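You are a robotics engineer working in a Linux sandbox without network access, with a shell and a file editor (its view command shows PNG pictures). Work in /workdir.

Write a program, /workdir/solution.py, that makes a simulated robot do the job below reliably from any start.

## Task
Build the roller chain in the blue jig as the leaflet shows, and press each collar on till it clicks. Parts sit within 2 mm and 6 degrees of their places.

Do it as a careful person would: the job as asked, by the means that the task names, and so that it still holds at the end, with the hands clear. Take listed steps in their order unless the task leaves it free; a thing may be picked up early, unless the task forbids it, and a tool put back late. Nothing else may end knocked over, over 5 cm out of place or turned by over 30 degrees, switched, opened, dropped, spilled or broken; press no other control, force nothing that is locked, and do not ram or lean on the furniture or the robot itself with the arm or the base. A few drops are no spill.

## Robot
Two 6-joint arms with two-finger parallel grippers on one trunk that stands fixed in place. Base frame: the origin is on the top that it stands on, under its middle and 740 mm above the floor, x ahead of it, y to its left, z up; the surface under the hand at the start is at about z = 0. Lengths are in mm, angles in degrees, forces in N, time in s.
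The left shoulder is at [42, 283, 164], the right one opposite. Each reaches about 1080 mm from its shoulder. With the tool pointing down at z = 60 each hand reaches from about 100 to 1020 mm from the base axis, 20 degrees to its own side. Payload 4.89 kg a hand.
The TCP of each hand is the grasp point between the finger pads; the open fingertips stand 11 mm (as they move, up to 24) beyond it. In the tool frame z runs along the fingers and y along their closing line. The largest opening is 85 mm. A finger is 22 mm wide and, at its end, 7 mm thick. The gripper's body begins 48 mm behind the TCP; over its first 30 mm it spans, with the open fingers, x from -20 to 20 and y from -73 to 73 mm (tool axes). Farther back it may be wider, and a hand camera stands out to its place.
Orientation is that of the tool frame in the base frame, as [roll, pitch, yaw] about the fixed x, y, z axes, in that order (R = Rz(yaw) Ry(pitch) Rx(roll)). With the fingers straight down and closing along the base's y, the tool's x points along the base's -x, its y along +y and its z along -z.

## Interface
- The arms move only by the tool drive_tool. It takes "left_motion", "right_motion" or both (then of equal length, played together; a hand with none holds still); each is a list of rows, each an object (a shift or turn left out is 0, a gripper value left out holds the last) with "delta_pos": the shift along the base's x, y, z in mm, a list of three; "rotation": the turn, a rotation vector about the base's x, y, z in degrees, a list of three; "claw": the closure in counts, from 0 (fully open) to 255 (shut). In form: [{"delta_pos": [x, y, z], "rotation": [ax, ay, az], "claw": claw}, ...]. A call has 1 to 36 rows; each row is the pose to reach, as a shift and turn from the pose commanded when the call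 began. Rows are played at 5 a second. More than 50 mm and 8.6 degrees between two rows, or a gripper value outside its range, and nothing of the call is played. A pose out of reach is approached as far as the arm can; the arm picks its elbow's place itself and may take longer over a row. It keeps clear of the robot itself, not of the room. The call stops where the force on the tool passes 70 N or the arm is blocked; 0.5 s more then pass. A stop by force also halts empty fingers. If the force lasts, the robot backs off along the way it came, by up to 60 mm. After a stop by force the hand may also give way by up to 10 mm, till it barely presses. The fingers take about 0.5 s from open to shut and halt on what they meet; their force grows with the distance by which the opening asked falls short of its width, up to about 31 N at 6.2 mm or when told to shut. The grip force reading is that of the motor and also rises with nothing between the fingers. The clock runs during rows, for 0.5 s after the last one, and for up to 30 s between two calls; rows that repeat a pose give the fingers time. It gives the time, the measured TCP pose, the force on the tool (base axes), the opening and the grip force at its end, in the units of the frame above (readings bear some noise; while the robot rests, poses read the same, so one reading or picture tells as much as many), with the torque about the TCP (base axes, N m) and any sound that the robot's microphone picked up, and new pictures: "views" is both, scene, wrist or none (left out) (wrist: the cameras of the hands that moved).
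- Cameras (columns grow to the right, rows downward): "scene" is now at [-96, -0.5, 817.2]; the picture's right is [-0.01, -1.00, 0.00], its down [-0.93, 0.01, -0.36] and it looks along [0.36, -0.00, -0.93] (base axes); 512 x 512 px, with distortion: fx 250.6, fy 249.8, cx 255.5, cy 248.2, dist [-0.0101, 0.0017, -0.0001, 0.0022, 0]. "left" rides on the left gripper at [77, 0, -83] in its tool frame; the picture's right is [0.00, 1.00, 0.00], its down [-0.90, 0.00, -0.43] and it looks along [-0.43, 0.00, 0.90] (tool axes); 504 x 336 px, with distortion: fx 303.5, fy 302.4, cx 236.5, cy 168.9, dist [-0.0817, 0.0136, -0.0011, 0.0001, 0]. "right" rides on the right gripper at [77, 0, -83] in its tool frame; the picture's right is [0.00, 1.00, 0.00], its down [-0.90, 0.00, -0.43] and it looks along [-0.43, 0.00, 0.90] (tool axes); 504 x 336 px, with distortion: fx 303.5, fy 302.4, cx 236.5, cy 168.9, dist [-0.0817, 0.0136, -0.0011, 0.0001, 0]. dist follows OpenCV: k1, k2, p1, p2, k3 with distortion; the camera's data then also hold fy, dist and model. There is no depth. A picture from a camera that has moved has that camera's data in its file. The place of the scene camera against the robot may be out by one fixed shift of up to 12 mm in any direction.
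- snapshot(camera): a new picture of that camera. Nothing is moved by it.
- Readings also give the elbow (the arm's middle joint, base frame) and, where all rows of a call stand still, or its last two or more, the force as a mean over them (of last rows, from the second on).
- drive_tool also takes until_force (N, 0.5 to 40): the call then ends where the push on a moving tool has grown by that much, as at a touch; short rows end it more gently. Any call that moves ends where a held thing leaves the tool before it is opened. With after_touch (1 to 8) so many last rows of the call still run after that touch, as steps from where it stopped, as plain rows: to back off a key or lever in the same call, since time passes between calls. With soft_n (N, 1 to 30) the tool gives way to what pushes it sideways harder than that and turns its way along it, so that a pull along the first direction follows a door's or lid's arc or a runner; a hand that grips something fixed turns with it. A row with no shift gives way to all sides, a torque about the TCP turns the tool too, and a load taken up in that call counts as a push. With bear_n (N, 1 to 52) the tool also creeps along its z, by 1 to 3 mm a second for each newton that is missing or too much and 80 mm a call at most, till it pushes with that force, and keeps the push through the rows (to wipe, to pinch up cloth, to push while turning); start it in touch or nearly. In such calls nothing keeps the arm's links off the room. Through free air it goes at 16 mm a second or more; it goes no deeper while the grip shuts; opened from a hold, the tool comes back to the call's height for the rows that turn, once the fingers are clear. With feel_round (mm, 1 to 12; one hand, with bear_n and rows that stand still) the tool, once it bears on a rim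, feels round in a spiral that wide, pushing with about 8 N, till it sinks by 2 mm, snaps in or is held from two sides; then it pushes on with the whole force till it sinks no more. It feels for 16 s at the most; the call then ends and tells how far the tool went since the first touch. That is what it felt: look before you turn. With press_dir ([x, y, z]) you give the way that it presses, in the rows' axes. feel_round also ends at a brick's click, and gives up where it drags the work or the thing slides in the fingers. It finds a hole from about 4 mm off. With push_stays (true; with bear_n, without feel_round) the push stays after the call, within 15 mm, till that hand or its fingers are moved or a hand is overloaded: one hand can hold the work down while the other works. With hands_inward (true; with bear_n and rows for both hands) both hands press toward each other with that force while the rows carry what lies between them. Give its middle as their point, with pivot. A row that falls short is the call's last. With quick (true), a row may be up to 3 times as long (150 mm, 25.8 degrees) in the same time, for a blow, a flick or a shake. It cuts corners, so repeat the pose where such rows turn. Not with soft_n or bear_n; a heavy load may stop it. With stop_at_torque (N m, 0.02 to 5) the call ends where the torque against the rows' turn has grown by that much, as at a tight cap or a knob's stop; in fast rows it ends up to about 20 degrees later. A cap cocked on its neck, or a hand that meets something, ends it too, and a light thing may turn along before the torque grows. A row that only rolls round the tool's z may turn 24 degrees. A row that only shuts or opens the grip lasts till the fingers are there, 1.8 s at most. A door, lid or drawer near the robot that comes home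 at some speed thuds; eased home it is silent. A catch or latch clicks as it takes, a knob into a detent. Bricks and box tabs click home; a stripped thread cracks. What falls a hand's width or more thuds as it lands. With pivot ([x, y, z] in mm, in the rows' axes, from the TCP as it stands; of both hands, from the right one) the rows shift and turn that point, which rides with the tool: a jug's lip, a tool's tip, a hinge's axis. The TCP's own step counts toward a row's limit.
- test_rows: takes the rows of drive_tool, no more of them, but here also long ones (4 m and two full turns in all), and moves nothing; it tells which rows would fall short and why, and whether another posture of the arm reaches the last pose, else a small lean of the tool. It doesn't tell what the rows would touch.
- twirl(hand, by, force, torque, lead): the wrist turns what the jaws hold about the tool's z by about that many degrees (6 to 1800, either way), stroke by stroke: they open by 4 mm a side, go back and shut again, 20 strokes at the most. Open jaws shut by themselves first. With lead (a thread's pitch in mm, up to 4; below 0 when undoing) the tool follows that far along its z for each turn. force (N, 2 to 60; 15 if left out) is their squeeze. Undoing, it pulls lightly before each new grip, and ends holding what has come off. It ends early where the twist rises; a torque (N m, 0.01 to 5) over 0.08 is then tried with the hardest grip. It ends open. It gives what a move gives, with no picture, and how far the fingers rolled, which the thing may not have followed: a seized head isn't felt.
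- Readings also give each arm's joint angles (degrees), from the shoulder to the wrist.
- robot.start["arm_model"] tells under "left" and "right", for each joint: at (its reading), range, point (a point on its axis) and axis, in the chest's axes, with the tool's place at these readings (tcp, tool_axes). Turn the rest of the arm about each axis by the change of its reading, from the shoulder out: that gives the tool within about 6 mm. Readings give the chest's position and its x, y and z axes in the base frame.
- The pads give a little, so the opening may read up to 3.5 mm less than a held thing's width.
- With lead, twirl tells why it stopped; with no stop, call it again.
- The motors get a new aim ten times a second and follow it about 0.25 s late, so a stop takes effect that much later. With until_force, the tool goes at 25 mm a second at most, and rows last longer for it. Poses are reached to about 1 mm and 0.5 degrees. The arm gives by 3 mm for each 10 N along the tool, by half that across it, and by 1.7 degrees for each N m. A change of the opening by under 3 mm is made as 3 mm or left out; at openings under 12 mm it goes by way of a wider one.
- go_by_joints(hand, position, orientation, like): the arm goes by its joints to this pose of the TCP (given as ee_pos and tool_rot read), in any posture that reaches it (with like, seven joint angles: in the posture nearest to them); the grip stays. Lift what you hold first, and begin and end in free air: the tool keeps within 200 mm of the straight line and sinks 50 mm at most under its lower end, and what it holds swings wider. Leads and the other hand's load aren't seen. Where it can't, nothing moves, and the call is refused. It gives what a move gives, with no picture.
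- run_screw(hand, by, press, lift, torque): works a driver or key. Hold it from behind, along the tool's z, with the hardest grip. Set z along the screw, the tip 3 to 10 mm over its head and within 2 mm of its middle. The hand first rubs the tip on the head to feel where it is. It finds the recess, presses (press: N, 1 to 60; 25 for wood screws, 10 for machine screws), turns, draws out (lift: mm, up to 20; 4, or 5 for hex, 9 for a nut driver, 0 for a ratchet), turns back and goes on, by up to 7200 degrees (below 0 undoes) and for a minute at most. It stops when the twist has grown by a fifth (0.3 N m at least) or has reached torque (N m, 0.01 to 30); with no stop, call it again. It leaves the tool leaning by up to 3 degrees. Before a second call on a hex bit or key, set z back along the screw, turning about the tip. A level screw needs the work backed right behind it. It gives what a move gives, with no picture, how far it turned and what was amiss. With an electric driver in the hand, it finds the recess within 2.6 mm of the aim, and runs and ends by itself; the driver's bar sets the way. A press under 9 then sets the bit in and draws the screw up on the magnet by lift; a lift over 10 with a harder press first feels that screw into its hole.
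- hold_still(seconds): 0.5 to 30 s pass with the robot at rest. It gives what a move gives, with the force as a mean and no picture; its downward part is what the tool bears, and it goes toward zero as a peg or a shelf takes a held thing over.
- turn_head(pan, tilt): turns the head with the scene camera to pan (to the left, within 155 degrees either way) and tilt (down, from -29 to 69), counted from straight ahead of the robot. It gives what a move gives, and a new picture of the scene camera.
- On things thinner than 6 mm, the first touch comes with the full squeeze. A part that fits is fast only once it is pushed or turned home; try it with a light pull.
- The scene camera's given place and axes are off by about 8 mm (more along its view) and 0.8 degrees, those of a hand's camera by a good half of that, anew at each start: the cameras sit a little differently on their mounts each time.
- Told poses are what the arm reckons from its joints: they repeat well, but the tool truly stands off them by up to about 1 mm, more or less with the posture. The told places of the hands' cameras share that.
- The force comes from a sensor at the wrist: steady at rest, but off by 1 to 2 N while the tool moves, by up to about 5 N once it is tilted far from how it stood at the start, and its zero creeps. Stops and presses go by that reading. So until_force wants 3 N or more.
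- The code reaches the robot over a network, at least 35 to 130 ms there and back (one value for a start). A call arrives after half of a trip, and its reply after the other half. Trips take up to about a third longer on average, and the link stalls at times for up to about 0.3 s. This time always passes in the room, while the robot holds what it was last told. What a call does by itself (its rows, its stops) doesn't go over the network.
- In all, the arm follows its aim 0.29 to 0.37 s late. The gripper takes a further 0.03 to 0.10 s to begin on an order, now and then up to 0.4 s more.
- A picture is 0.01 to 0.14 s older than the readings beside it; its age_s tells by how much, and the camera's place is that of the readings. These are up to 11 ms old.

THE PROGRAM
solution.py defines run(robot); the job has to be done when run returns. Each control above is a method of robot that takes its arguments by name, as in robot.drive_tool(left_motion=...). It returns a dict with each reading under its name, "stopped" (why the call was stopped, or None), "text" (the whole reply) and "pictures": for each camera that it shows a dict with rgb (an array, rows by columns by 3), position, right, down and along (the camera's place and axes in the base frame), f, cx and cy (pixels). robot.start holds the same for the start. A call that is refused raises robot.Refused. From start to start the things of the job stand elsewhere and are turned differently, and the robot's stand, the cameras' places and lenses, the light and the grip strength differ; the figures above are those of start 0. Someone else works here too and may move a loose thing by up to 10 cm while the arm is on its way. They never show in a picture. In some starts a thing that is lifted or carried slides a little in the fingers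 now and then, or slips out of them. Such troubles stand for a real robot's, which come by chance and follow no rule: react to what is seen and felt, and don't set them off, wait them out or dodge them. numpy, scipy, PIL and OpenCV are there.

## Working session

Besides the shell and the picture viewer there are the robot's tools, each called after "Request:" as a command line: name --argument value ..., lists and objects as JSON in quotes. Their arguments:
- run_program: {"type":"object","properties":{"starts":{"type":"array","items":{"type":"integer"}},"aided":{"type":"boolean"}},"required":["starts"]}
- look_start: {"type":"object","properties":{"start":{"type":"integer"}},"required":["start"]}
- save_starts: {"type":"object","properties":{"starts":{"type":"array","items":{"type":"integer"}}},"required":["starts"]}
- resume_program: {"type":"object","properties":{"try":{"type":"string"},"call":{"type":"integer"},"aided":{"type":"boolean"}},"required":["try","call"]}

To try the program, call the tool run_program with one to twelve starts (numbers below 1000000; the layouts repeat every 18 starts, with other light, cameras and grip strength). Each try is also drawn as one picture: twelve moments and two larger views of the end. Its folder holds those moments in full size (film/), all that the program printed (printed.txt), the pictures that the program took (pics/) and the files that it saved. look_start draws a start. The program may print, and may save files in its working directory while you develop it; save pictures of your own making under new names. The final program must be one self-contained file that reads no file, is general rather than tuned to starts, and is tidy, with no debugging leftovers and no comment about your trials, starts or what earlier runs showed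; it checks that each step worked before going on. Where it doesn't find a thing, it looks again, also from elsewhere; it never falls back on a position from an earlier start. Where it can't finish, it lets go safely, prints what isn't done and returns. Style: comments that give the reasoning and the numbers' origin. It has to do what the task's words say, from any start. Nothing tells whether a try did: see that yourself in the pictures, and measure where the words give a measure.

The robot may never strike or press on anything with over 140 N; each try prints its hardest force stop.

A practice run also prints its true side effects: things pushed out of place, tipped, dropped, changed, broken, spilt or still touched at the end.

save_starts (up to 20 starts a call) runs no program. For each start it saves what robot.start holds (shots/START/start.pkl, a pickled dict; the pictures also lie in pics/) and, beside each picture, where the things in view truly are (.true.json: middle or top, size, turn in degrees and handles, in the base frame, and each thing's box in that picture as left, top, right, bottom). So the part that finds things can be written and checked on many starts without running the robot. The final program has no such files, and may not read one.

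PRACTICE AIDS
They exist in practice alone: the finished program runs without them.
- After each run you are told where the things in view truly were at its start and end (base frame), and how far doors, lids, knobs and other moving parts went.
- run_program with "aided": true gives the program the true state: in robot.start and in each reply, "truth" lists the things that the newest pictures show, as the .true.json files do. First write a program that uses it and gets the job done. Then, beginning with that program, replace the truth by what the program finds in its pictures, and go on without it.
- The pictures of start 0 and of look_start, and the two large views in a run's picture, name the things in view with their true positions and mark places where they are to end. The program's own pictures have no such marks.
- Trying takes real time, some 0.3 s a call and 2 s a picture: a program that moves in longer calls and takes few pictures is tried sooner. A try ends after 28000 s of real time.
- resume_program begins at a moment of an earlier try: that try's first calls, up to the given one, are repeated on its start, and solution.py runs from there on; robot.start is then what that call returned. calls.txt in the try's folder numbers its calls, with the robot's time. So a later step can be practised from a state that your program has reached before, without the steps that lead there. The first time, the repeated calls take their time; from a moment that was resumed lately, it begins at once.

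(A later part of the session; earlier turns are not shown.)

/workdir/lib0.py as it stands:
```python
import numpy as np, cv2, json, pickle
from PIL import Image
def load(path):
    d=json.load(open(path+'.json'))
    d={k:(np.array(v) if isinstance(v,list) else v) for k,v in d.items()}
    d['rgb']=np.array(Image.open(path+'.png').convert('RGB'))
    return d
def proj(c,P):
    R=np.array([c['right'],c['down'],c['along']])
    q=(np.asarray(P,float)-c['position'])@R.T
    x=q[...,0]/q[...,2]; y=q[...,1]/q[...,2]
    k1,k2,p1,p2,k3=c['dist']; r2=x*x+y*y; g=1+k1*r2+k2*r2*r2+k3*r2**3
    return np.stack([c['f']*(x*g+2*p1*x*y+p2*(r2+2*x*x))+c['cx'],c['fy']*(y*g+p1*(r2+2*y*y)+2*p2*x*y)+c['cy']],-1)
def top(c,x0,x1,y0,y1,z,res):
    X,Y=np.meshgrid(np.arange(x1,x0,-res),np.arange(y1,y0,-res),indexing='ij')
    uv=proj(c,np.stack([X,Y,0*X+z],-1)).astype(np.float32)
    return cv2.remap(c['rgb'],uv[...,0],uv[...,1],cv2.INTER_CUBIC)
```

View /workdir/v/a.png

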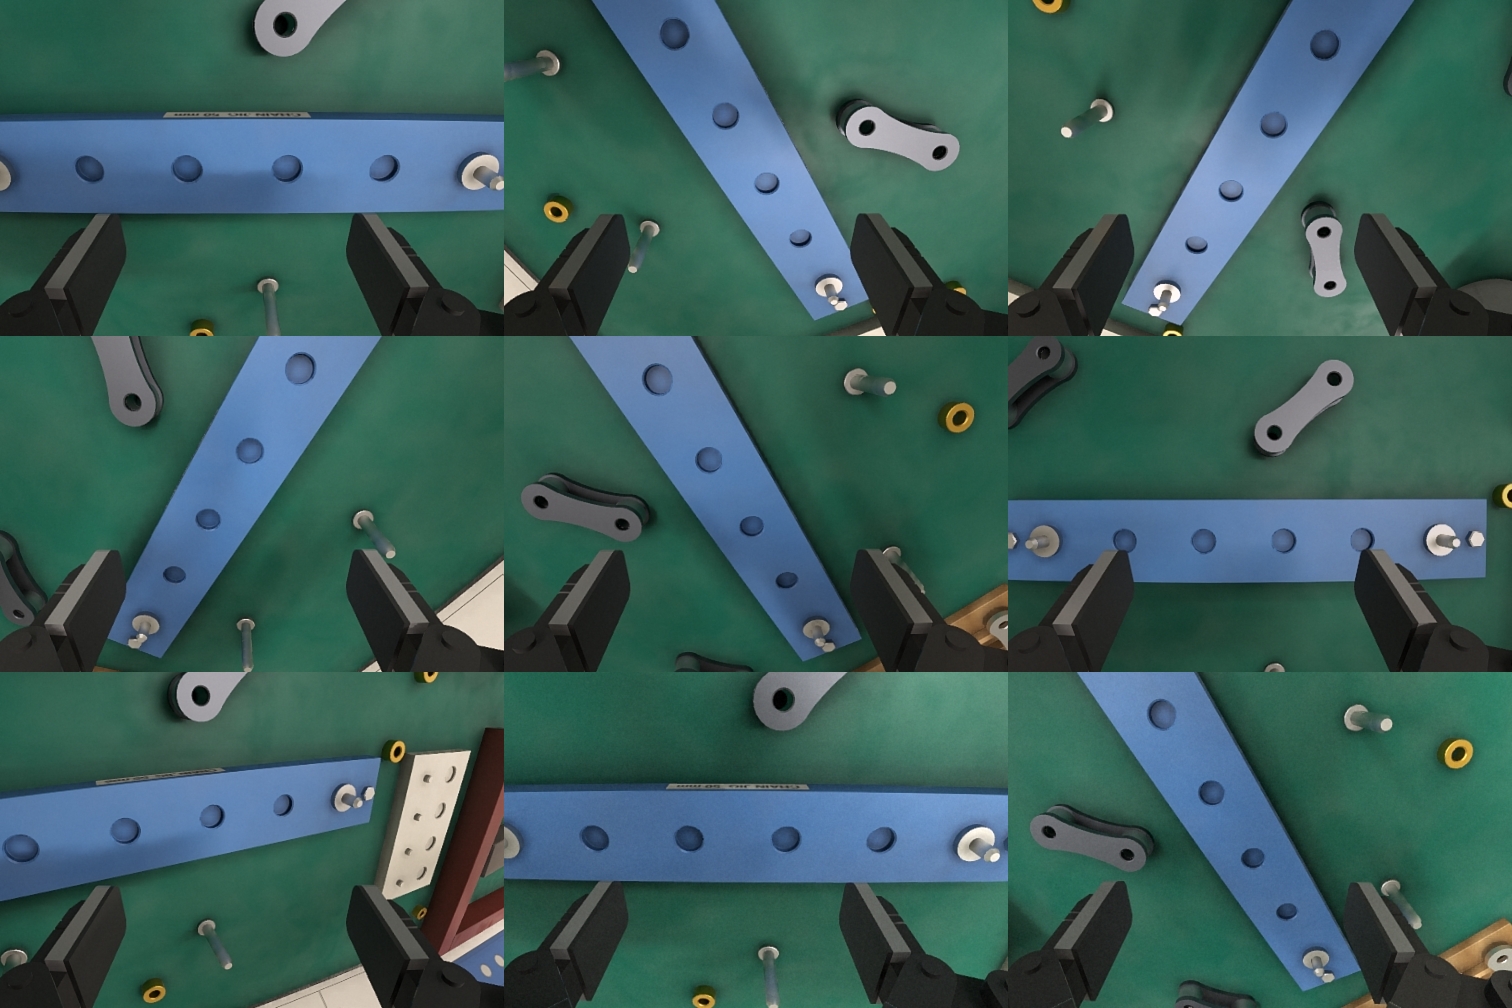

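```bash
cd /workdir; cat > lib1.py <<'EOF'
import numpy as np, cv2, pickle
from scipy.spatial.transform import Rotation as Rot
from scipy import ndimage as ndi
from scipy.optimize import least_squares
from PIL import Image
class View:
    def __init__(s,c,hand=None):
        s.c=c; s.rgb=c['rgb']; s.img=cv2.GaussianBlur(c['rgb'].astype(np.float32),(0,0),0.6)
        s.R0=np.array([c['right'],c['down'],c['along']]); s.p0=np.array(c['position'],float); s.hand=hand
        s.set(np.zeros(6))
    def set(s,e):
        s.R=Rot.from_rotvec(np.radians(e[3:])).as_matrix()@s.R0; s.p=s.p0+e[:3]@s.R0
    def proj(s,P):
        c=s.c; q=(P-s.p)@s.R.T
        x=q[...,0]/q[...,2]; y=q[...,1]/q[...,2]
        k1,k2,p1,p2,k3=c['dist']; r2=x*x+y*y; g=1+k1*r2+k2*r2*r2+k3*r2**3
        return np.stack([c['f']*(x*g+2*p1*x*y+p2*(r2+2*x*x))+c['cx'],c['fy']*(y*g+p1*(r2+2*y*y)+2*p2*x*y)+c['cy']],-1)
    def samp(s,uv):
        uv=uv.astype(np.float32)
        return cv2.remap(s.img,uv[...,0],uv[...,1],cv2.INTER_CUBIC,borderMode=cv2.BORDER_REPLICATE)
    def top(s,x0,x1,y0,y1,z,res):
        X,Y=np.meshgrid(np.arange(x1,x0,-res),np.arange(y1,y0,-res),indexing='ij')
        uv=s.proj(np.stack([X,Y,0*X+z],-1)).astype(np.float32)
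        return cv2.remap(s.rgb,uv[...,0],uv[...,1],cv2.INTER_CUBIC)
    def edges(s,P,T,w):
        uv=s.proj(P); t=s.proj(P+0.1*T)-uv; t/=np.linalg.norm(t,axis=1,keepdims=True); n=np.stack([t[:,1],-t[:,0]],1)
        d=np.arange(-w-.5,w+.51,.25)
        prof=sum(s.samp(uv[:,None]+n[:,None]*d[None,:,None]+k*t[:,None]) for k in(-.7,0,.7))/3
        g=np.linalg.norm(prof[:,4:]-prof[:,:-4],axis=2); d=d[2:-2]
        k=np.argmax(g*np.exp(-.5*(d/(w*1.0))**2),1)
        i=np.arange(len(P))
        for _ in range(4):
            kk=np.clip(k,1,len(d)-2); k=kk+np.argmax(np.stack([g[i,kk-1],g[i,kk],g[i,kk+1]],1),1)-1
        ok=(k>0)&(k<len(d)-1); k=np.clip(k,1,len(d)-2)
        a,b,c=g[i,k-1],g[i,k],g[i,k+1]
        off=d[k]+.25*np.clip(.5*(a-c)/np.minimum(a-2*b+c,-1e-6),-1,1)
        ok&=(uv[:,0]>3)&(uv[:,0]<500)&(uv[:,1]>3)&(uv[:,1]<332)&(b>4)
        return uv+n*off[:,None],n,ok
def circ(c,r,n=24):
    a=np.arange(n)*2*np.pi/n
    return np.array(c)+r*np.stack([np.cos(a),np.sin(a),0*a],1),np.stack([-np.sin(a),np.cos(a),0*a],1)
def line(a,b,n):
    a=np.array(a,float);b=np.array(b,float);t=(np.arange(n)+.5)/n
    return a+t[:,None]*(b-a),np.tile((b-a)/np.linalg.norm(b-a),(n,1))
def cat(L): return np.vstack([l[0] for l in L]),np.vstack([l[1] for l in L])
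def place(M,x,y,z,yaw):
    R=Rot.from_euler('z',yaw,degrees=True).as_matrix()
    return M[0]@R.T+[x,y,z],M[1]@R.T
def fit(views,model,x0,ws,prior=None,setcam=None,fs=0.4):
    x=np.array(x0,float)
    for w in ws:
        if setcam: setcam(x)
        P,T=model(x); obs=[v.edges(P,T,w) for v in views]
        def res(x):
            if setcam: setcam(x)
            P,T=model(x)
            r=[((v.proj(P[ok])-q[ok])*n[ok]).sum(1) for v,(q,n,ok) in zip(views,obs)]
            if prior: r.append(prior(x))
            return np.concatenate(r)
        o=least_squares(res,x,loss='cauchy',f_scale=max(fs,w/5),max_nfev=15); x=o.x
    if setcam: setcam(x)
    return x,o.fun
def draw(v,P,sc=3,box=None):
    im=cv2.resize(v.rgb,None,fx=sc,fy=sc,interpolation=cv2.INTER_CUBIC)
    for u in (v.proj(P)+.5)*sc-.5:
        if 0<=u[0]<im.shape[1]-1 and 0<=u[1]<im.shape[0]-1: im[int(round(u[1])),int(round(u[0]))]=(255,0,0)
    return im
EOF
cat > cal1.py <<'EOF'
from lib1 import *
np.set_printoptions(precision=2,suppress=True,linewidth=150)
V=[]
for k in range(22):
    L=pickle.load(open(f'runs/003_start0/cal{k}.pkl','rb'))
    h=list(L['pictures'])[0]; V.append(View(L['pictures'][h],h))
def jig(x):
    X,Y,Z,yaw,L,W,rp,rw,zw=x[:9]
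    c=[(-L,-W,0),(L,-W,0),(L,W,0),(-L,W,0)]
    M=[line(c[i],c[(i+1)%4],(60,12)[i%2]) for i in range(4)]+[circ((a,0,0),rp) for a in(-75,-25,25,75)]+[circ((a,0,zw),rw) for a in(-125,125)]
    return place(cat(M),X,Y,Z,yaw)
if __name__=='__main__':
  for h in('right','left'):
    vs=[v for v in V if v.hand==h]
    def sc(x):
        for v in vs: v.set(x[9:15])
    x0=[270,-40,14,90,155,25,7.5,11,4]+[0]*6
    x,r=fit(vs,jig,x0,[14,10,8,5,3,2,2],setcam=sc)
    print(h,x,np.median(abs(r)),len(r))
    np.save(f'cal_{h}.npy',x)
    Image.fromarray(np.vstack([draw(vs[i],jig(x)[0],2) for i in(2,9)])).save(f'v/{h}.png')
EOF
python3 cal1.py
```

```text
right [272.24 -39.15  12.31  90.3  162.52  19.03   0.    16.04   8.68  -1.62   4.61   4.55  -0.03  -0.69   0.17] 0.39756412582226847 1867
left [274.67 -39.81  13.82  90.16 160.42  16.64   2.59  13.81   5.05   2.94   4.87   0.22   0.43   0.1    0.43] 0.2497976382170447 1408
```

```bash
cd /workdir; cat > t.py <<'EOF'
from cal1 import *
ims=[]
for i in (0,2,4,11):
    t=V[i].top(230,320,-210,130,14,0.25).copy()
    for y in range(-200,130,10): t[:8+8*(y%50==0),int((130-y)*4)]=(255,255,0)
    for x in range(240,320,10): t[int((320-x)*4),:10]=(255,255,0)
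    ims.append(t)
Image.fromarray(np.vstack(ims)).save('v/a.png')
EOF
python3 t.py
```

```text
(no output)
```

View /workdir/v/a.png

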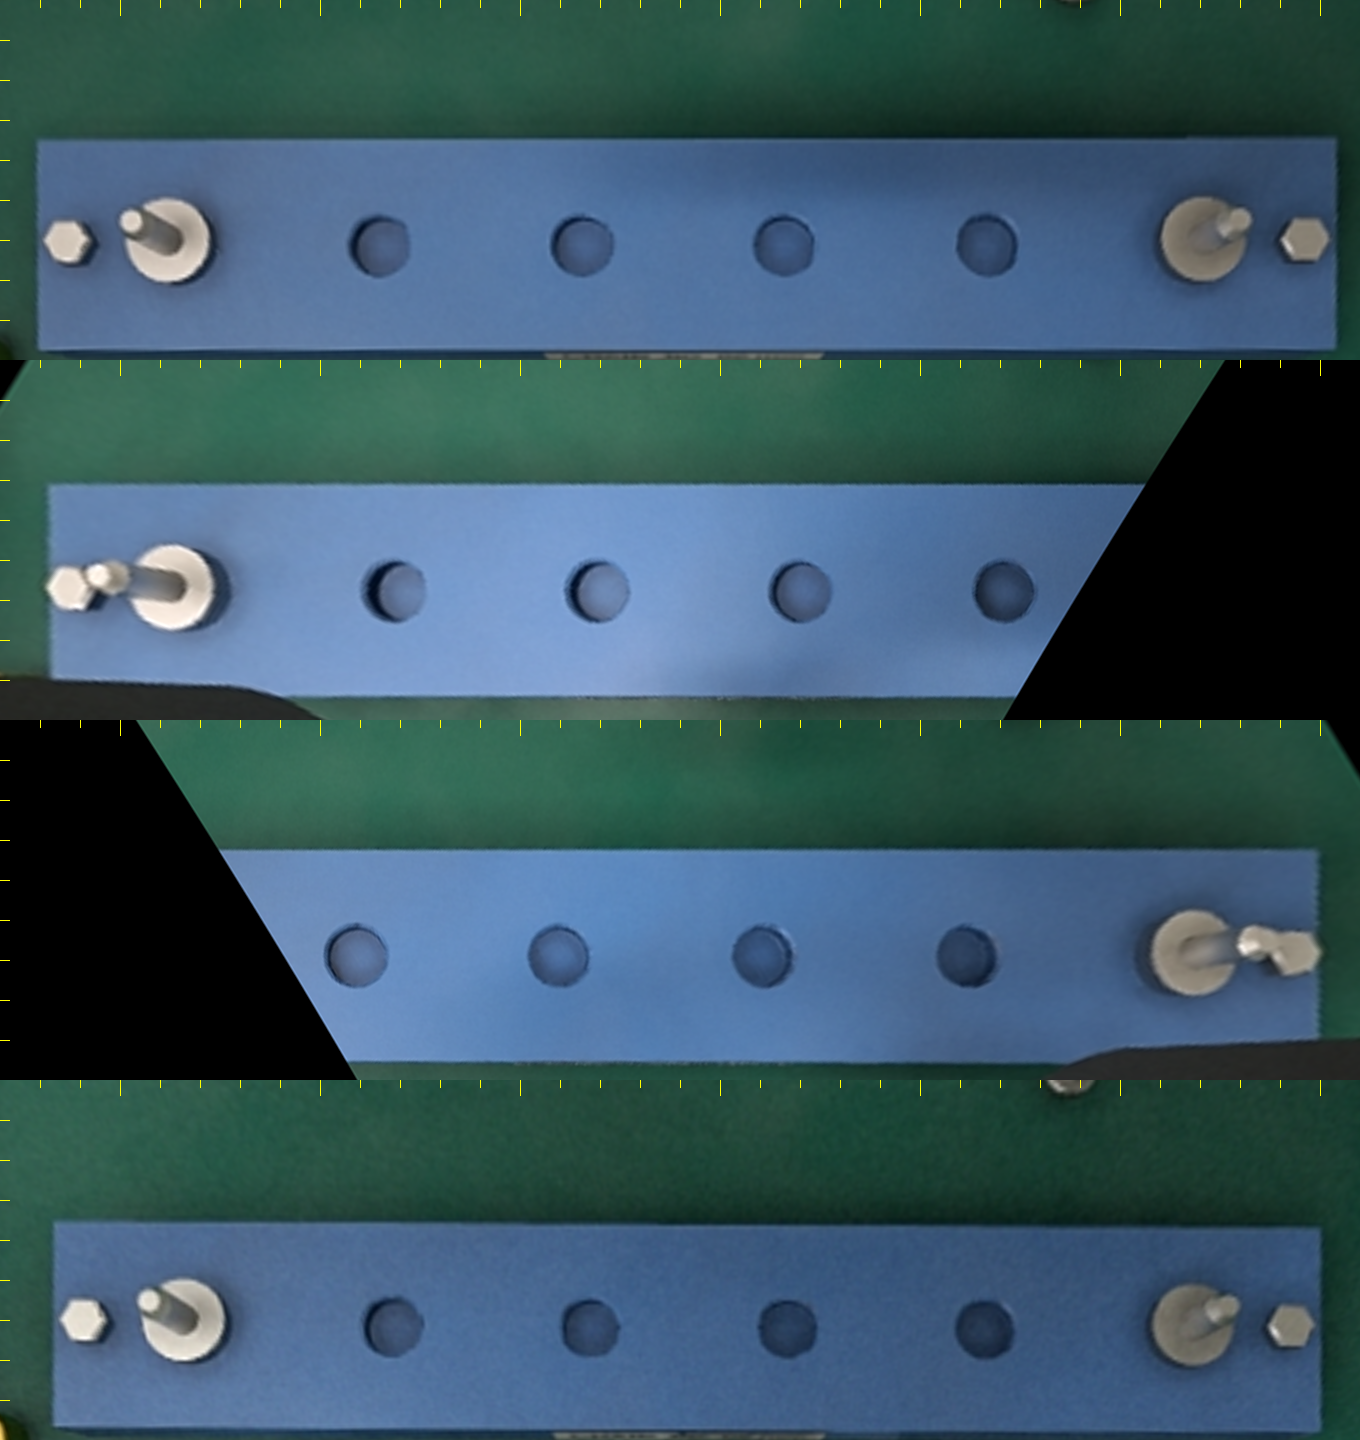

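```bash
cd /workdir; cat > t.py <<'EOF'
from cal1 import *
D=[160,26,7.6,10,4]
for h in('right','left'):
    vs=[v for v in V if v.hand==h]
    def sc(x):
        for v in vs: v.set(x[-6:])
    x0=[260,-40,14,90]+[0]*6
    def outline(x):
        L,W=D[:2]
        c=[(-L,-W,0),(L,-W,0),(L,W,0),(-L,W,0)]
        return place(cat([line(c[i],c[(i+1)%4],(60,12)[i%2]) for i in range(4)]),*x[:4])
    x,r=fit(vs,outline,x0,[16,10,6],setcam=sc)
    x,r=fit(vs,lambda x:jig(np.r_[x[:4],D]),x,[5,3,2],setcam=sc)
    print(h,x,np.median(abs(r)),len(r))
    x,r=fit(vs,jig,np.r_[x[:4],D,x[4:]],[2,2,1.5],setcam=sc)
    print(h,x,np.median(abs(r)),len(r))
    np.save(f'cal_{h}.npy',x)
    for v in vs:
        y,r=fit([v],lambda y:jig(np.r_[y[:2],x[2],y[2],x[4:9]]),x[[0,1,3]],[2,1.5])
        print(y-x[[0,1,3]],np.median(abs(r)).round(2),end=' ')
    print()
EOF
python3 t.py
```

```text
right [264.71 -39.67  14.43  90.19  -0.98   5.22   5.5   -0.08  -0.51   0.04] 0.27578699273064855 2585
right [264.7  -39.7   14.12  90.17 160.41  26.04   7.61  10.03   4.67  -0.91   5.07   5.3   -0.06  -0.49   0.03] 0.25415176441531423 2574
[ 0.01  0.02 -0.01] 0.17 [ 0.11 -0.08  0.03] 0.23 [ 0.01 -0.05 -0.  ] 0.19 [-0.09  0.22 -0.01] 0.11 [-0.19  0.1  -0.03] 0.2 [ 0.14 -0.02  0.03] 0.18 [-0.24  0.18  0.03] 0.21 [ 0.1  -0.01 -0.01] 0.15 [ 0.26 -0.07  0.1 ] 0.35 [ 0.01 -0.18  0.03] 0.25 [-0.   -0.03 -0.02] 0.21 
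left [265.18 -39.98  14.22  90.12   2.98   5.14   0.42   0.39   0.13   0.4 ] 0.22696767146716978 2611
left [265.15 -39.94  13.87  90.07 160.48  26.09   7.41  10.04   4.78   2.98   5.05   0.09   0.39   0.13   0.35] 0.24734064645353412 2590
[-0.02 -0.02  0.01] 0.17 [0.09 0.01 0.02] 0.3 [-0.08  0.08  0.01] 0.23 [ 0.08  0.07 -0.01] 0.16 [ 0.03 -0.11 -0.03] 0.23 [-0.1   0.03 -0.03] 0.13 [0.09 0.1  0.  ] 0.26 [-0.07  0.   -0.02] 0.14 [-0.05 -0.15  0.1 ] 0.28 [-0.04 -0.36  0.  ] 0.29 [ 0.17  0.01 -0.04] 0.25 
```

```bash
cd /workdir; cat > t.py <<'EOF'
from cal1 import *
import lib0
E={h:np.load(f'cal_{h}.npy')[-6:] for h in('left','right')}
for v in V: v.set(E[v.hand])
def lv(n,h='right'):
    v=View(lib0.load(f'runs/002_start0/pics/{n:03d}_{h}'),h); v.set(E[h]); return v
def side(v,c,w,z0,z1,res):
    d=np.array(c)-v.p[:2]; d/=np.linalg.norm(d); t=np.array([d[1],-d[0]])
    Z,S=np.meshgrid(np.arange(z1,z0,-res),np.arange(-w,w,res),indexing='ij')
    uv=v.proj(np.stack([c[0]+S*t[0],c[1]+S*t[1],Z],-1)).astype(np.float32)
    return cv2.remap(v.rgb,uv[...,0],uv[...,1],cv2.INTER_CUBIC)
a=lv(18).top(265,335,-335,-245,20,0.125)
b=lv(24).top(125,195,-230,-140,20,0.125)
c=lv(21).top(387,417,-80,-50,9,0.075)
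d=cv2.resize(lv(17).rgb[110:210,210:280],None,fx=4,fy=4,interpolation=cv2.INTER_CUBIC)[::-1,::-1]
e=cv2.resize(lv(21).rgb[120:220,180:280],None,fx=4,fy=4,interpolation=cv2.INTER_CUBIC)[::-1,::-1]
f=cv2.resize(lv(14).rgb[160:240,250:340],None,fx=4,fy=5,interpolation=cv2.INTER_CUBIC)[::-1,::-1]
W=Image.new('RGB',(1440,960))
for im,p in((a,(0,0)),(b,(720,0)),(c,(0,560)),(d,(400,560)),(e,(680,560)),(f,(1080,560))): W.paste(Image.fromarray(np.ascontiguousarray(im)),p)
W.save('v/a.png')
EOF
python3 t.py
```

```text
(no output)
```

View /workdir/v/a.png

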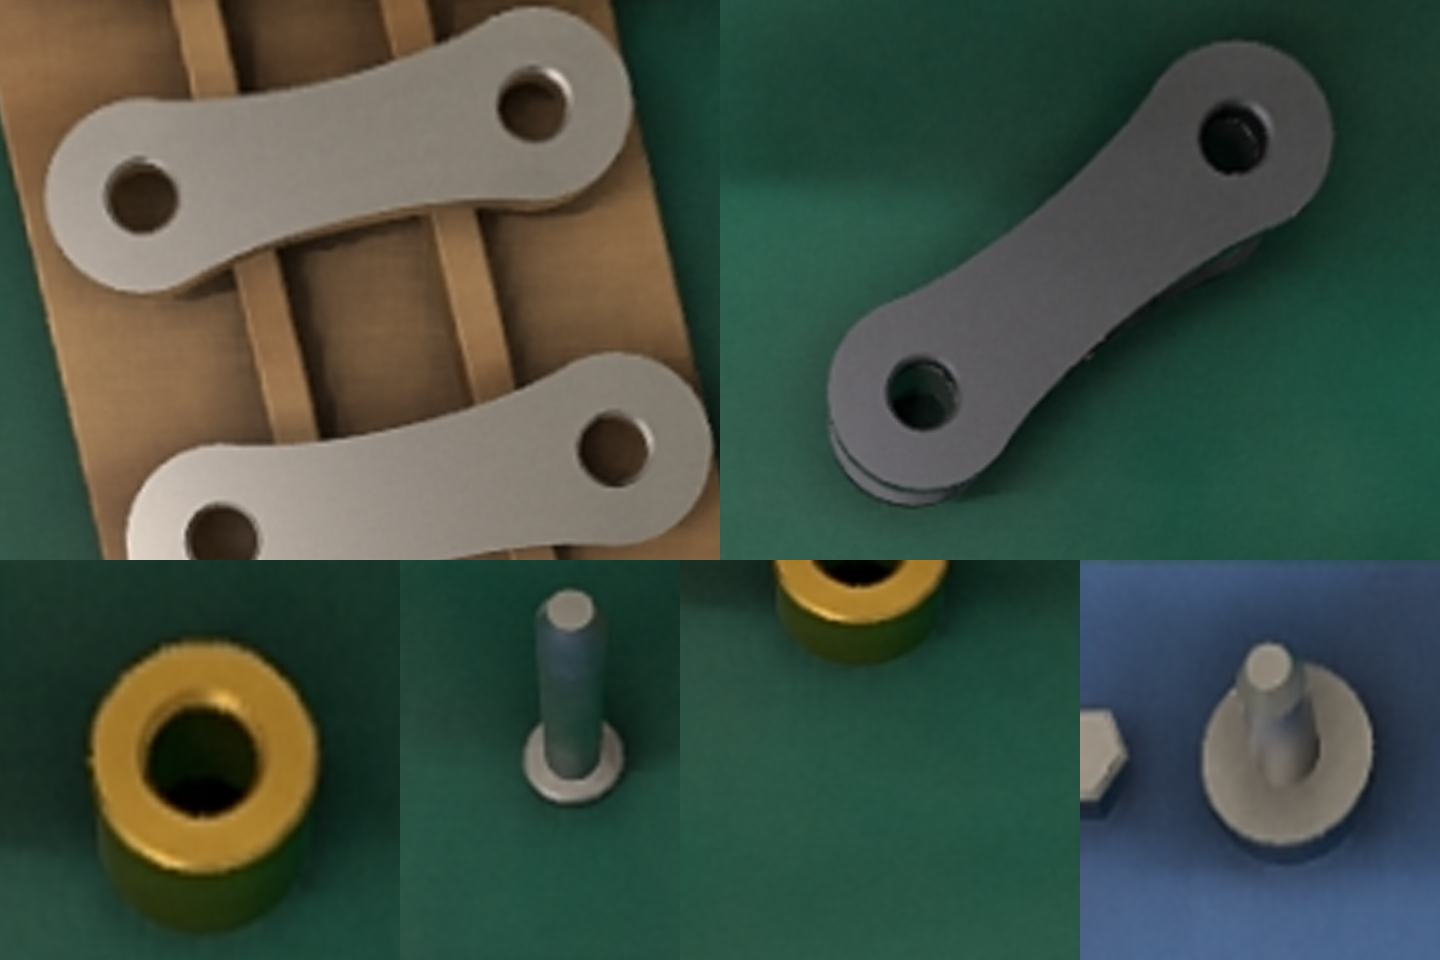

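```bash
cd /workdir; cat > meas.py <<'EOF'
from cal1 import *
import lib0
E={h:np.load(f'cal_{h}.npy')[-6:] for h in('left','right')}
for v in V: v.set(E[v.hand])
def lv(n,h='right'):
    v=View(lib0.load(f'runs/002_start0/pics/{n:03d}_{h}'),h); v.set(E[h]); return v
def dog(R,w,rh,pitch=50,xj=3.):
    a=np.radians(np.linspace(-100,100,21)); M=[]
    for s in(-1,1):
        M.append((np.stack([s*(pitch/2+R*np.cos(a)),R*np.sin(a),0*a],1),np.stack([-s*np.sin(a),np.cos(a),0*a],1)))
        x=np.linspace(-18,18,13); k=(xj-w)/18**2
        t=np.stack([1+0*x,s*2*k*x,0*x],1)
        M.append((np.stack([x,s*(w+k*x*x),0*x],1),t/np.linalg.norm(t,axis=1,keepdims=True)))
        M.append(circ((s*pitch/2,0,0),rh,16))
    return cat(M)
if __name__=='__main__':
  vs=[V[i] for i in(2,3,4,5,7,8,13,14,15,16,18)]
  x,r=fit(vs,lambda x:place(dog(x[4],x[5],x[6],x[7],x[8]),*x[:4]),[182,-3,20,-48,12,9,4.6,50,11],[3,2,1.5]); print('link',x,np.median(abs(r)))
  x,r=fit([lv(24)],lambda x:place(dog(x[4],x[5],x[6],50,x[7]),*x[:4]),[162,-185,20,-51,12,9,4.6,11],[5,3,2,1.5]); print('link',x,np.median(abs(r)))
  for c in((273,-297),(316,-287),(359,-277)):
    x,r=fit([lv(18)],lambda x:place(dog(x[4],x[5],x[6],50,x[7]),*x[:4]),[*c,20,-77,12,9,4.6,11],[5,3,2,1.5]); print('plate',x,np.median(abs(r)))
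  vs=[lv(13),lv(17),lv(12),V[1],V[3],V[4],V[5],V[12],V[14],V[15]]
  for c in((357,-19),(338,-141)):
    x,r=fit(vs,lambda x:cat([circ((x[0],x[1],x[2]),x[3])]),[*c,44,2.7],[3,2,1.5]); print('tip',x,np.median(abs(r)))
    x,r=fit(vs,lambda x:cat([circ((x[0],x[1],x[2]),x[3])]),[*c,3,7],[3,2,1.5]); print('head',x,np.median(abs(r)))
  vs=[lv(13),lv(21),lv(12),V[5],V[14],lv(6),lv(8)]
  x,r=fit(vs,lambda x:cat([circ((x[0],x[1],x[2]),x[3]),circ((x[0],x[1],x[2]),x[4])]),[402,-65,9,8.5,4.6],[3,2,1.5]); print('collar',x,np.median(abs(r)))
  vs=V[:11]+[lv(14),lv(13),lv(16),lv(17)]
  for y in (85.3,-164.7):
    x,r=fit(vs,lambda x:cat([circ((x[0],x[1],x[2]),x[3])]),[264.7,y,36,2.7],[5,3,2,1.5]); print('post',x,np.median(abs(r)))
  x,r=fit(vs,lambda x:cat([circ((x[0],x[1],x[2]),x[3])]),[264.7,85,18,10],[3,2,1.5]); print('washer',x,np.median(abs(r)))
  for y in (110,-190):
    x,r=fit(vs,lambda x:cat([circ((x[0],x[1],x[2]),x[3])]),[264.7,y,18,5.5],[3,2,1.5]); print('bolt',x,np.median(abs(r)))
EOF
python3 meas.py; python3 -c "
import pickle,numpy as np
from PIL import Image
ims=[pickle.load(open(f'/workdir/runs/003_start0/fing_right{c}.pkl','rb'))['pictures']['right']['rgb'] for c in (0,100,160,200,230,255)]
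Image.fromarray(np.vstack([np.hstack(ims[:3]),np.hstack(ims[3:])])).save('/workdir/v/a.png')"
```

```text
link [181.71  -2.87  20.66 -47.52  12.03   8.71   4.47  49.89  10.46] 0.283397806740495
link [ 161.58 -184.74   20.94  -50.72   11.97    8.68    4.61   10.45] 0.10632088251400973
plate [ 273.14 -297.13   21.46  -76.87   11.9     8.63    4.62   10.44] 0.0998990947629239
plate [ 315.86 -287.21   21.32  -76.87   11.97    8.64    4.64   10.41] 0.0977276117099584
plate [ 358.9  -277.18   20.73  -76.85   12.04    8.66    4.48   10.48] 0.08872346820975319
tip [356.51 -18.76  44.63   2.59] 0.32724934607901945
head [356.66 -18.76   3.86   6.94] 0.34044779314064794
tip [ 337.72 -141.07   44.59    2.58] 0.20528427150546474
head [ 338.08 -141.26    3.87    7.08] 0.23052362994858835
collar [402.18 -65.27   8.84   8.51   4.15] 0.37501467921938614
post [264.34  85.46  32.56   2.38] 0.1587293497551448
post [ 265.   -165.02   32.51    2.38] 0.2043373339287083
washer [264.32  85.46  18.6   10.06] 0.16532946734418333
bolt [264.03 110.51  18.03   5.07] 0.27866583463459077
bolt [ 265.09 -189.88   18.09    5.22] 0.2564172551993247
```

View /workdir/v/a.png

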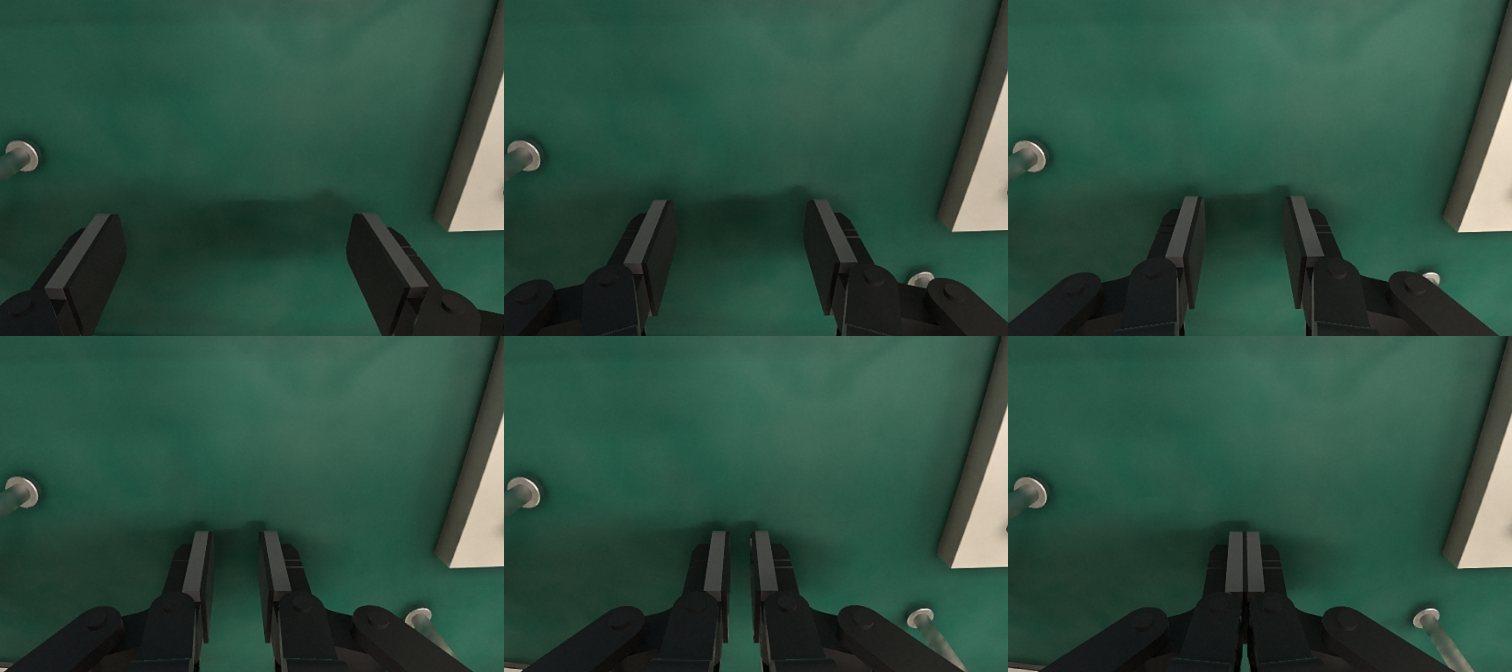

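```bash
cd /workdir; cat > t.py <<'EOF'
from meas import *
vs=V
x,r=fit(V[0:1]+V[2:5]+V[9:10]+[lv(14)],lambda x:cat([circ((x[0],x[1],9),8.5),circ((x[0],x[1],9),4.3)]),[235,135],[12,8,5,3,2,1.5]); print('collar',x,np.median(abs(r)))
c=pickle.load(open(f'shots/0/start.pkl','rb'))['pictures']['scene']
t=View(c).top(0,480,-100,320,5,0.7)
Image.fromarray(np.hstack([t,V[3].top(0,480,-100,320,5,0.7)])).save('v/a.png')
EOF
python3 t.py
```

```text
collar [235.99 140.97] 0.49217737305567977
```

View /workdir/v/a.png

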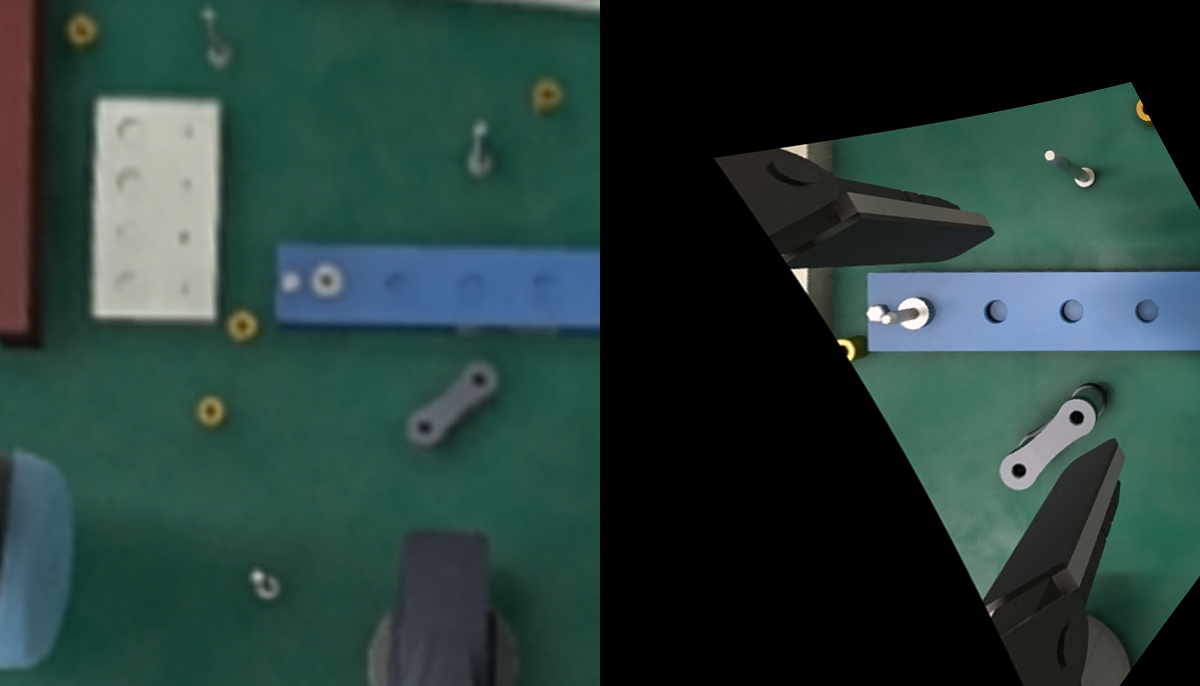

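```bash
cd /workdir; cat > mech.py <<'EOF'
def R_of(rpy): return Rot.from_euler('xyz', rpy, degrees=True)
DOWN = R_of([180,0,180])
rz=lambda a: Rot.from_euler('z',a,degrees=True)
E={'right':np.array([-0.91,5.07,5.3,-0.06,-0.49,0.03]),'left':np.array([2.98,5.05,0.09,0.39,0.13,0.35])}
J={'right':(264.7,-39.7,90.17),'left':(265.15,-39.94,90.07)}
class Bot:
    def __init__(s, robot):
        s.r=robot; s.last=robot.start; s.cmd={h:s.pose(h) for h in('left','right')}; s.n=0
    def pose(s,h): return np.array(s.last[h+'_ee_pos']), R_of(s.last[h+'_tool_rot'])
    def move(s,h,p,R=None,claw=None,step=40,hold=1,tag=None,q=True,**kw):
        p0,R0=s.cmd[h]
        if R is None: R=R0
        p=np.array(p,float)
        d=p-p0; rv=(R*R0.inv()).as_rotvec(degrees=True)
        n=int(max(1,np.ceil(np.linalg.norm(d)/step),np.ceil(np.linalg.norm(rv)/8)))
        rows=[dict(delta_pos=list(d*min(i+1,n)/n),rotation=list(rv*min(i+1,n)/n)) for i in range(n+hold)]
        if claw is not None:
            for r in rows: r['claw']=claw
        if tag: kw['views']='wrist'
        s.last=L=s.r.drive_tool(**{h+'_motion':rows},**kw)
        s.cmd[h]=s.pose(h) if L['stopped'] else (p,R)
        snd=[l for l in L['text'].split('\n') if 'ound' in l or 'click' in l or 'heard' in l]
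        if not q or L['stopped'] or snd: print(' ',h,tag,np.round(p,1),'->',np.round(s.pose(h)[0]-p,1),L[h+'_wrist_force'],L[h+'_width'],L[h+'_grip_force'],(L['stopped'] or '')[:70],snd)
        if tag:
            pickle.dump(L,open(f'{tag}.pkl','wb')); v=View(L['pictures'][h],h); v.set(E[h]); return v
def run(robot):
    b=Bot(robot)
    park={'left':[330,400,200],'right':[380,-350,200]}
    for h in park: b.move(h,[*park[h][:2],340]); b.move(h,park[h])
    def st(h,a):
        x,y,w=J[h]; return np.array([x+a*np.cos(np.radians(w)),y+a*np.sin(np.radians(w))])
    cur=[None]
    def use(h):
        if cur[0] not in(None,h): b.move(cur[0],park[cur[0]],DOWN)
        cur[0]=h
    def carry(h,name,c,yaw,ztip,open_,a,yaw2,zend,model=None):
        use(h); print(name)
        v=b.move(h,[*c,ztip+24.3+45],rz(yaw)*DOWN,claw=open_,hold=3,tag=name+'_look')
        if model:
            x,r=fit([v],model,c,[14,9,5,3,2,1.5]); print('  found',x.round(1),np.median(abs(r)).round(2)); c=x
        b.move(h,[*c,ztip+24.3+30])
        b.move(h,[*c,ztip+24.3],step=10,until_force=8,q=False)
        b.move(h,[*c,ztip+24.3],claw=255,hold=3,q=False)
        b.move(h,[*c,110],hold=2,tag=name+'_held',q=False)
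        t=st(h,a)
        b.move(h,[*t,110],rz(yaw2)*DOWN)
        b.move(h,[*t,zend[0]+24.3],hold=3,tag=name+'_over',q=False)
        b.move(h,[*t,zend[1]+24.3],step=3,until_force=6,tag=name+'_in',q=False)
        if name.startswith('col'):
            for k in range(6):
                b.move(h,b.cmd[h][0]-[0,0,2.5],step=1,hold=2,q=False)
                if b.last[h+'_wrist_force'][2]>35: break
            if name=='col0': print(b.last['text'])
            b.move(h,b.pose(h)[0],q=False)
        b.move(h,b.cmd[h][0],claw=open_,hold=3,q=False)
        b.move(h,[*t,110],hold=2,tag=name+'_done')
    pin=lambda x:cat([circ((x[0],x[1],44.4),2.6),circ((x[0],x[1],3.6),7)])
    col=lambda x:cat([circ((x[0],x[1],9),8.5),circ((x[0],x[1],9),4.3)])
    for k,(h,c,yaw,m) in enumerate((('right',(356.6,-18.8),0,None),('right',(337.9,-141.2),0,None),('right',(429,165),0,pin),('right',(54,125),90,pin))):
        carry(h,f'pin{k}',c,yaw,24,175,(-75,-25,25,75)[k],0,(24+14+6,24+8),m)
    for k,c in enumerate(((402,-267),(358.9,-277.2))):
        carry('left',f'pla{k}',c,-77,16.6,165,(-50,50)[k],-90,(62,12))
    for k,(h,c,yaw) in enumerate((('left',(161.6,-184.7),-50.7),('left',(181.7,-2.9),-47.5),('left',(51,-227),-54))):
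        carry(h,f'lin{k}',c,yaw,2,150,(-100,0,100)[k],-90,(62,18))
    for k,c in enumerate(((315.9,-287.2),(273.1,-297.1))):
        carry('left',f'plb{k}',c,-77,16.6,165,(-50,50)[k],-90,(62,36))
    for k,(h,c,yaw) in enumerate((('left',(402.2,-65.3),0),('left',(440,259),-90),('left',(236,141),-90),('left',(176,163.5),0))):
        carry(h,f'col{k}',c,yaw,1.5,180,(-75,-25,25,75)[k],-90*(k%2),(62,42),col)
    b.move(cur[0],[265,-40,130],DOWN,tag='end')
EOF
cat lib1.py mech.py > solution.py
```

```text
(no output)
```

Request:
run_program --starts '[0]'

```text
start 0: the program ran to its end; ended at 341 s after 184 calls; force stops 0; side effects: none; picture: runs/004_start0/film.png
truly, at the start (base frame, mm): outer plate middle [273.0, -297.0, 18.0], turned -77.0 degrees; chain pin middle [357.0, -19.0, 22.0], turned -155.0 degrees; outer plate middle [316.0, -287.0, 18.0], turned -77.0 degrees; chain pin middle [429.0, 165.0, 22.0], turned 30.0 degrees; outer plate middle [359.0, -277.0, 18.0], turned -77.0 degrees; chain pin middle [338.0, -141.0, 22.0], turned 100.0 degrees; outer plate middle [402.0, -267.0, 18.0], turned -77.0 degrees; roller link middle [162.0, -185.0, 10.0], turned -51.0 degrees; roller link middle [182.0, -3.0, 10.0], turned -48.0 degrees; roller link middle [51.0, -227.0, 10.0], turned -54.0 degrees; collar middle [402.0, -65.0, 5.0], turned -98.0 degrees; collar middle [440.0, 259.0, 5.0], turned 131.0 degrees; leaflet middle [571.0, -7.0, 133.0], turned -95.0 degrees; white pin board middle [315.0, 205.0, 9.0], turned -90.0 degrees; sanding pad middle [375.0, 385.0, 13.0]; plate rest middle [338.0, -282.0, 8.0], turned -77.0 degrees
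truly, at the end (base frame, mm): chain pin middle [265.0, 35.0, 32.0], turned 121.0 degrees; outer plate middle [273.0, -297.0, 18.0], turned -77.0 degrees; chain pin middle [265.0, -115.0, 32.0], turned -153.0 degrees; outer plate middle [316.0, -287.0, 18.0], turned -77.0 degrees; chain pin middle [265.0, -15.0, 32.0], turned 29.0 degrees; outer plate middle [359.0, -277.0, 18.0], turned -77.0 degrees; chain pin middle [265.0, -65.0, 32.0], turned 100.0 degrees; outer plate middle [402.0, -267.0, 18.0], turned -77.0 degrees; roller link middle [162.0, -185.0, 10.0], turned -51.0 degrees; roller link middle [182.0, -3.0, 10.0], turned -48.0 degrees; roller link middle [51.0, -227.0, 10.0], turned -54.0 degrees; collar middle [402.0, -65.0, 5.0], turned -98.0 degrees; collar middle [440.0, 259.0, 5.0], turned 131.0 degrees; collar middle [237.0, 144.0, 5.0], turned 3.0 degrees; plate rest middle [338.0, -282.0, 8.0], turned -77.0 degrees; leaflet middle [571.0, -7.0, 133.0], turned -95.0 degrees
6  []
  left None [320.    4.3 197.1] -> [ 54.9  69.7 145.6] [0.2, -0.5, 0.2] 0.0 25.1  []
  left None [320.    4.3 197.1] -> [ 54.9  69.6 145.6] [0.2, -0.4, 0.2] 24.9 0.0  []
col2
  found [237.1 144.5] 0.14
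  left None [237.1 144.5  25.8] -> [ 55.   69.3 145.9] [-1.0, -0.2, 0.7] 24.9 0.0  []
  left None [237.1 144.5  25.8] -> [ 54.9  69.3 145.9] [-0.6, -0.4, 0.4] 0.0 25.0  []
  left col2_held [237.1 144.5 110. ] -> [ 55.5  69.4 145.5] [-0.3, -0.1, -0.2] 0.0 24.8  []
  left col2_over [265.1 -14.9  86.3] -> [ 55.4  69.2 145.6] [-0.4, -0.2, 0.2] 0.0 24.4  []
  left col2_in [265.1 -14.9  66.3] -> [ 55.4  69.3 145.8] [-0.5, -0.3, -0.7] 0.0 24.6  []
  left None [265.1 -14.9  63.8] -> [ 55.4  69.3 145.3] [-0.2, -0.8, -0.3] 0.0 24.9  []
  left None [265.1 -14.9  61.3] -> [ 55.2  69.2 145.9] [-0.6, -0.9, -0.3] 0.0 25.0  []
  left None [265.1 -14.9  58.8] -> [ 55.3  69.1 145.2] [-0.8, -0.2, 0.1] 0.0 25.3  []
  left None [265.1 -14.9  56.3] -> [ 55.3  69.  145.8] [-0.9, 0.3, 0.5] 0.0 25.5  []
  left None [265.1 -14.9  53.8] -> [ 55.6  69.1 146.1] [-0.2, -0.4, 0.6] 0.0 25.1  []
  left None [265.1 -14.9  51.3] -> [ 55.3  69.4 145.3] [-0.5, -0.2, 0.3] 0.0 24.6  []
  left None [320.4  54.5 196.6] -> [ 55.1  68.8 145.7] [-0.4, 0.1, -0.7] 0.0 24.7  []
  left None [320.4  54.5 196.6] -> [ 55.1  68.8 145.6] [-0.3, 0.1, -0.9] 24.9 0.1  []
col3
  found [177.1 165.1] 0.15
  left None [177.1 165.1  25.8] -> [ 55.3  69.6 146. ] [0.3, -0.1, -0.3] 24.9 0.0  []
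  left None [177.1 165.1  25.8] -> [ 55.2  69.6 146. ] [0.1, 0.2, -0.1] 0.0 25.0  []
  left col3_held [177.1 165.1 110. ] -> [ 54.6  69.3 145. ] [-0.5, 0.2, -0.1] 0.0 24.6  []
  left col3_over [265.1  35.1  86.3] -> [ 55.3  69.1 146.1] [-0.3, 0.2, 0.6] 0.0 25.1  []
  left col3_in [265.1  35.1  66.3] -> [ 55.3  69.  145.3] [-0.1, -0.4, 0.0] 0.0 25.4  []
  left None [265.1  35.1  63.8] -> [ 55.5  69.1 145.8] [-0.6, -0.1, 0.1] 0.0 25.4  []
  left None [265.1  35.1  61.3] -> [ 55.3  68.8 145.3] [-0.2, -0.3, 0.2] 0.0 24.5  []
  left None [265.1  35.1  58.8] -> [ 55.4  69.  145.7] [0.5, -0.4, -0.3] 0.0 25.4  []
  left None [265.1  35.1  56.3] -> [ 55.2  68.8 146.2] [-0.1, 0.1, 0.1] 0.0 25.3  []
  left None [265.1  35.1  53.8] -> [ 55.5  69.  145.3] [-0.3, 0.5, -0.2] 0.0 24.5  []
  left None [265.1  35.1  51.3] -> [ 55.4  68.9 146. ] [0.0, 0.7, 0.2] 0.0 25.0  []
  left None [320.5 104.  197.3] -> [ 54.7  69.4 145.3] [-0.1, 0.3, -0.4] 0.0 24.8  []
  left None [320.5 104.  197.3] -> [ 54.7  69.4 145.2] [-0.3, 0.2, -0.5] 24.9 0.0  []
```

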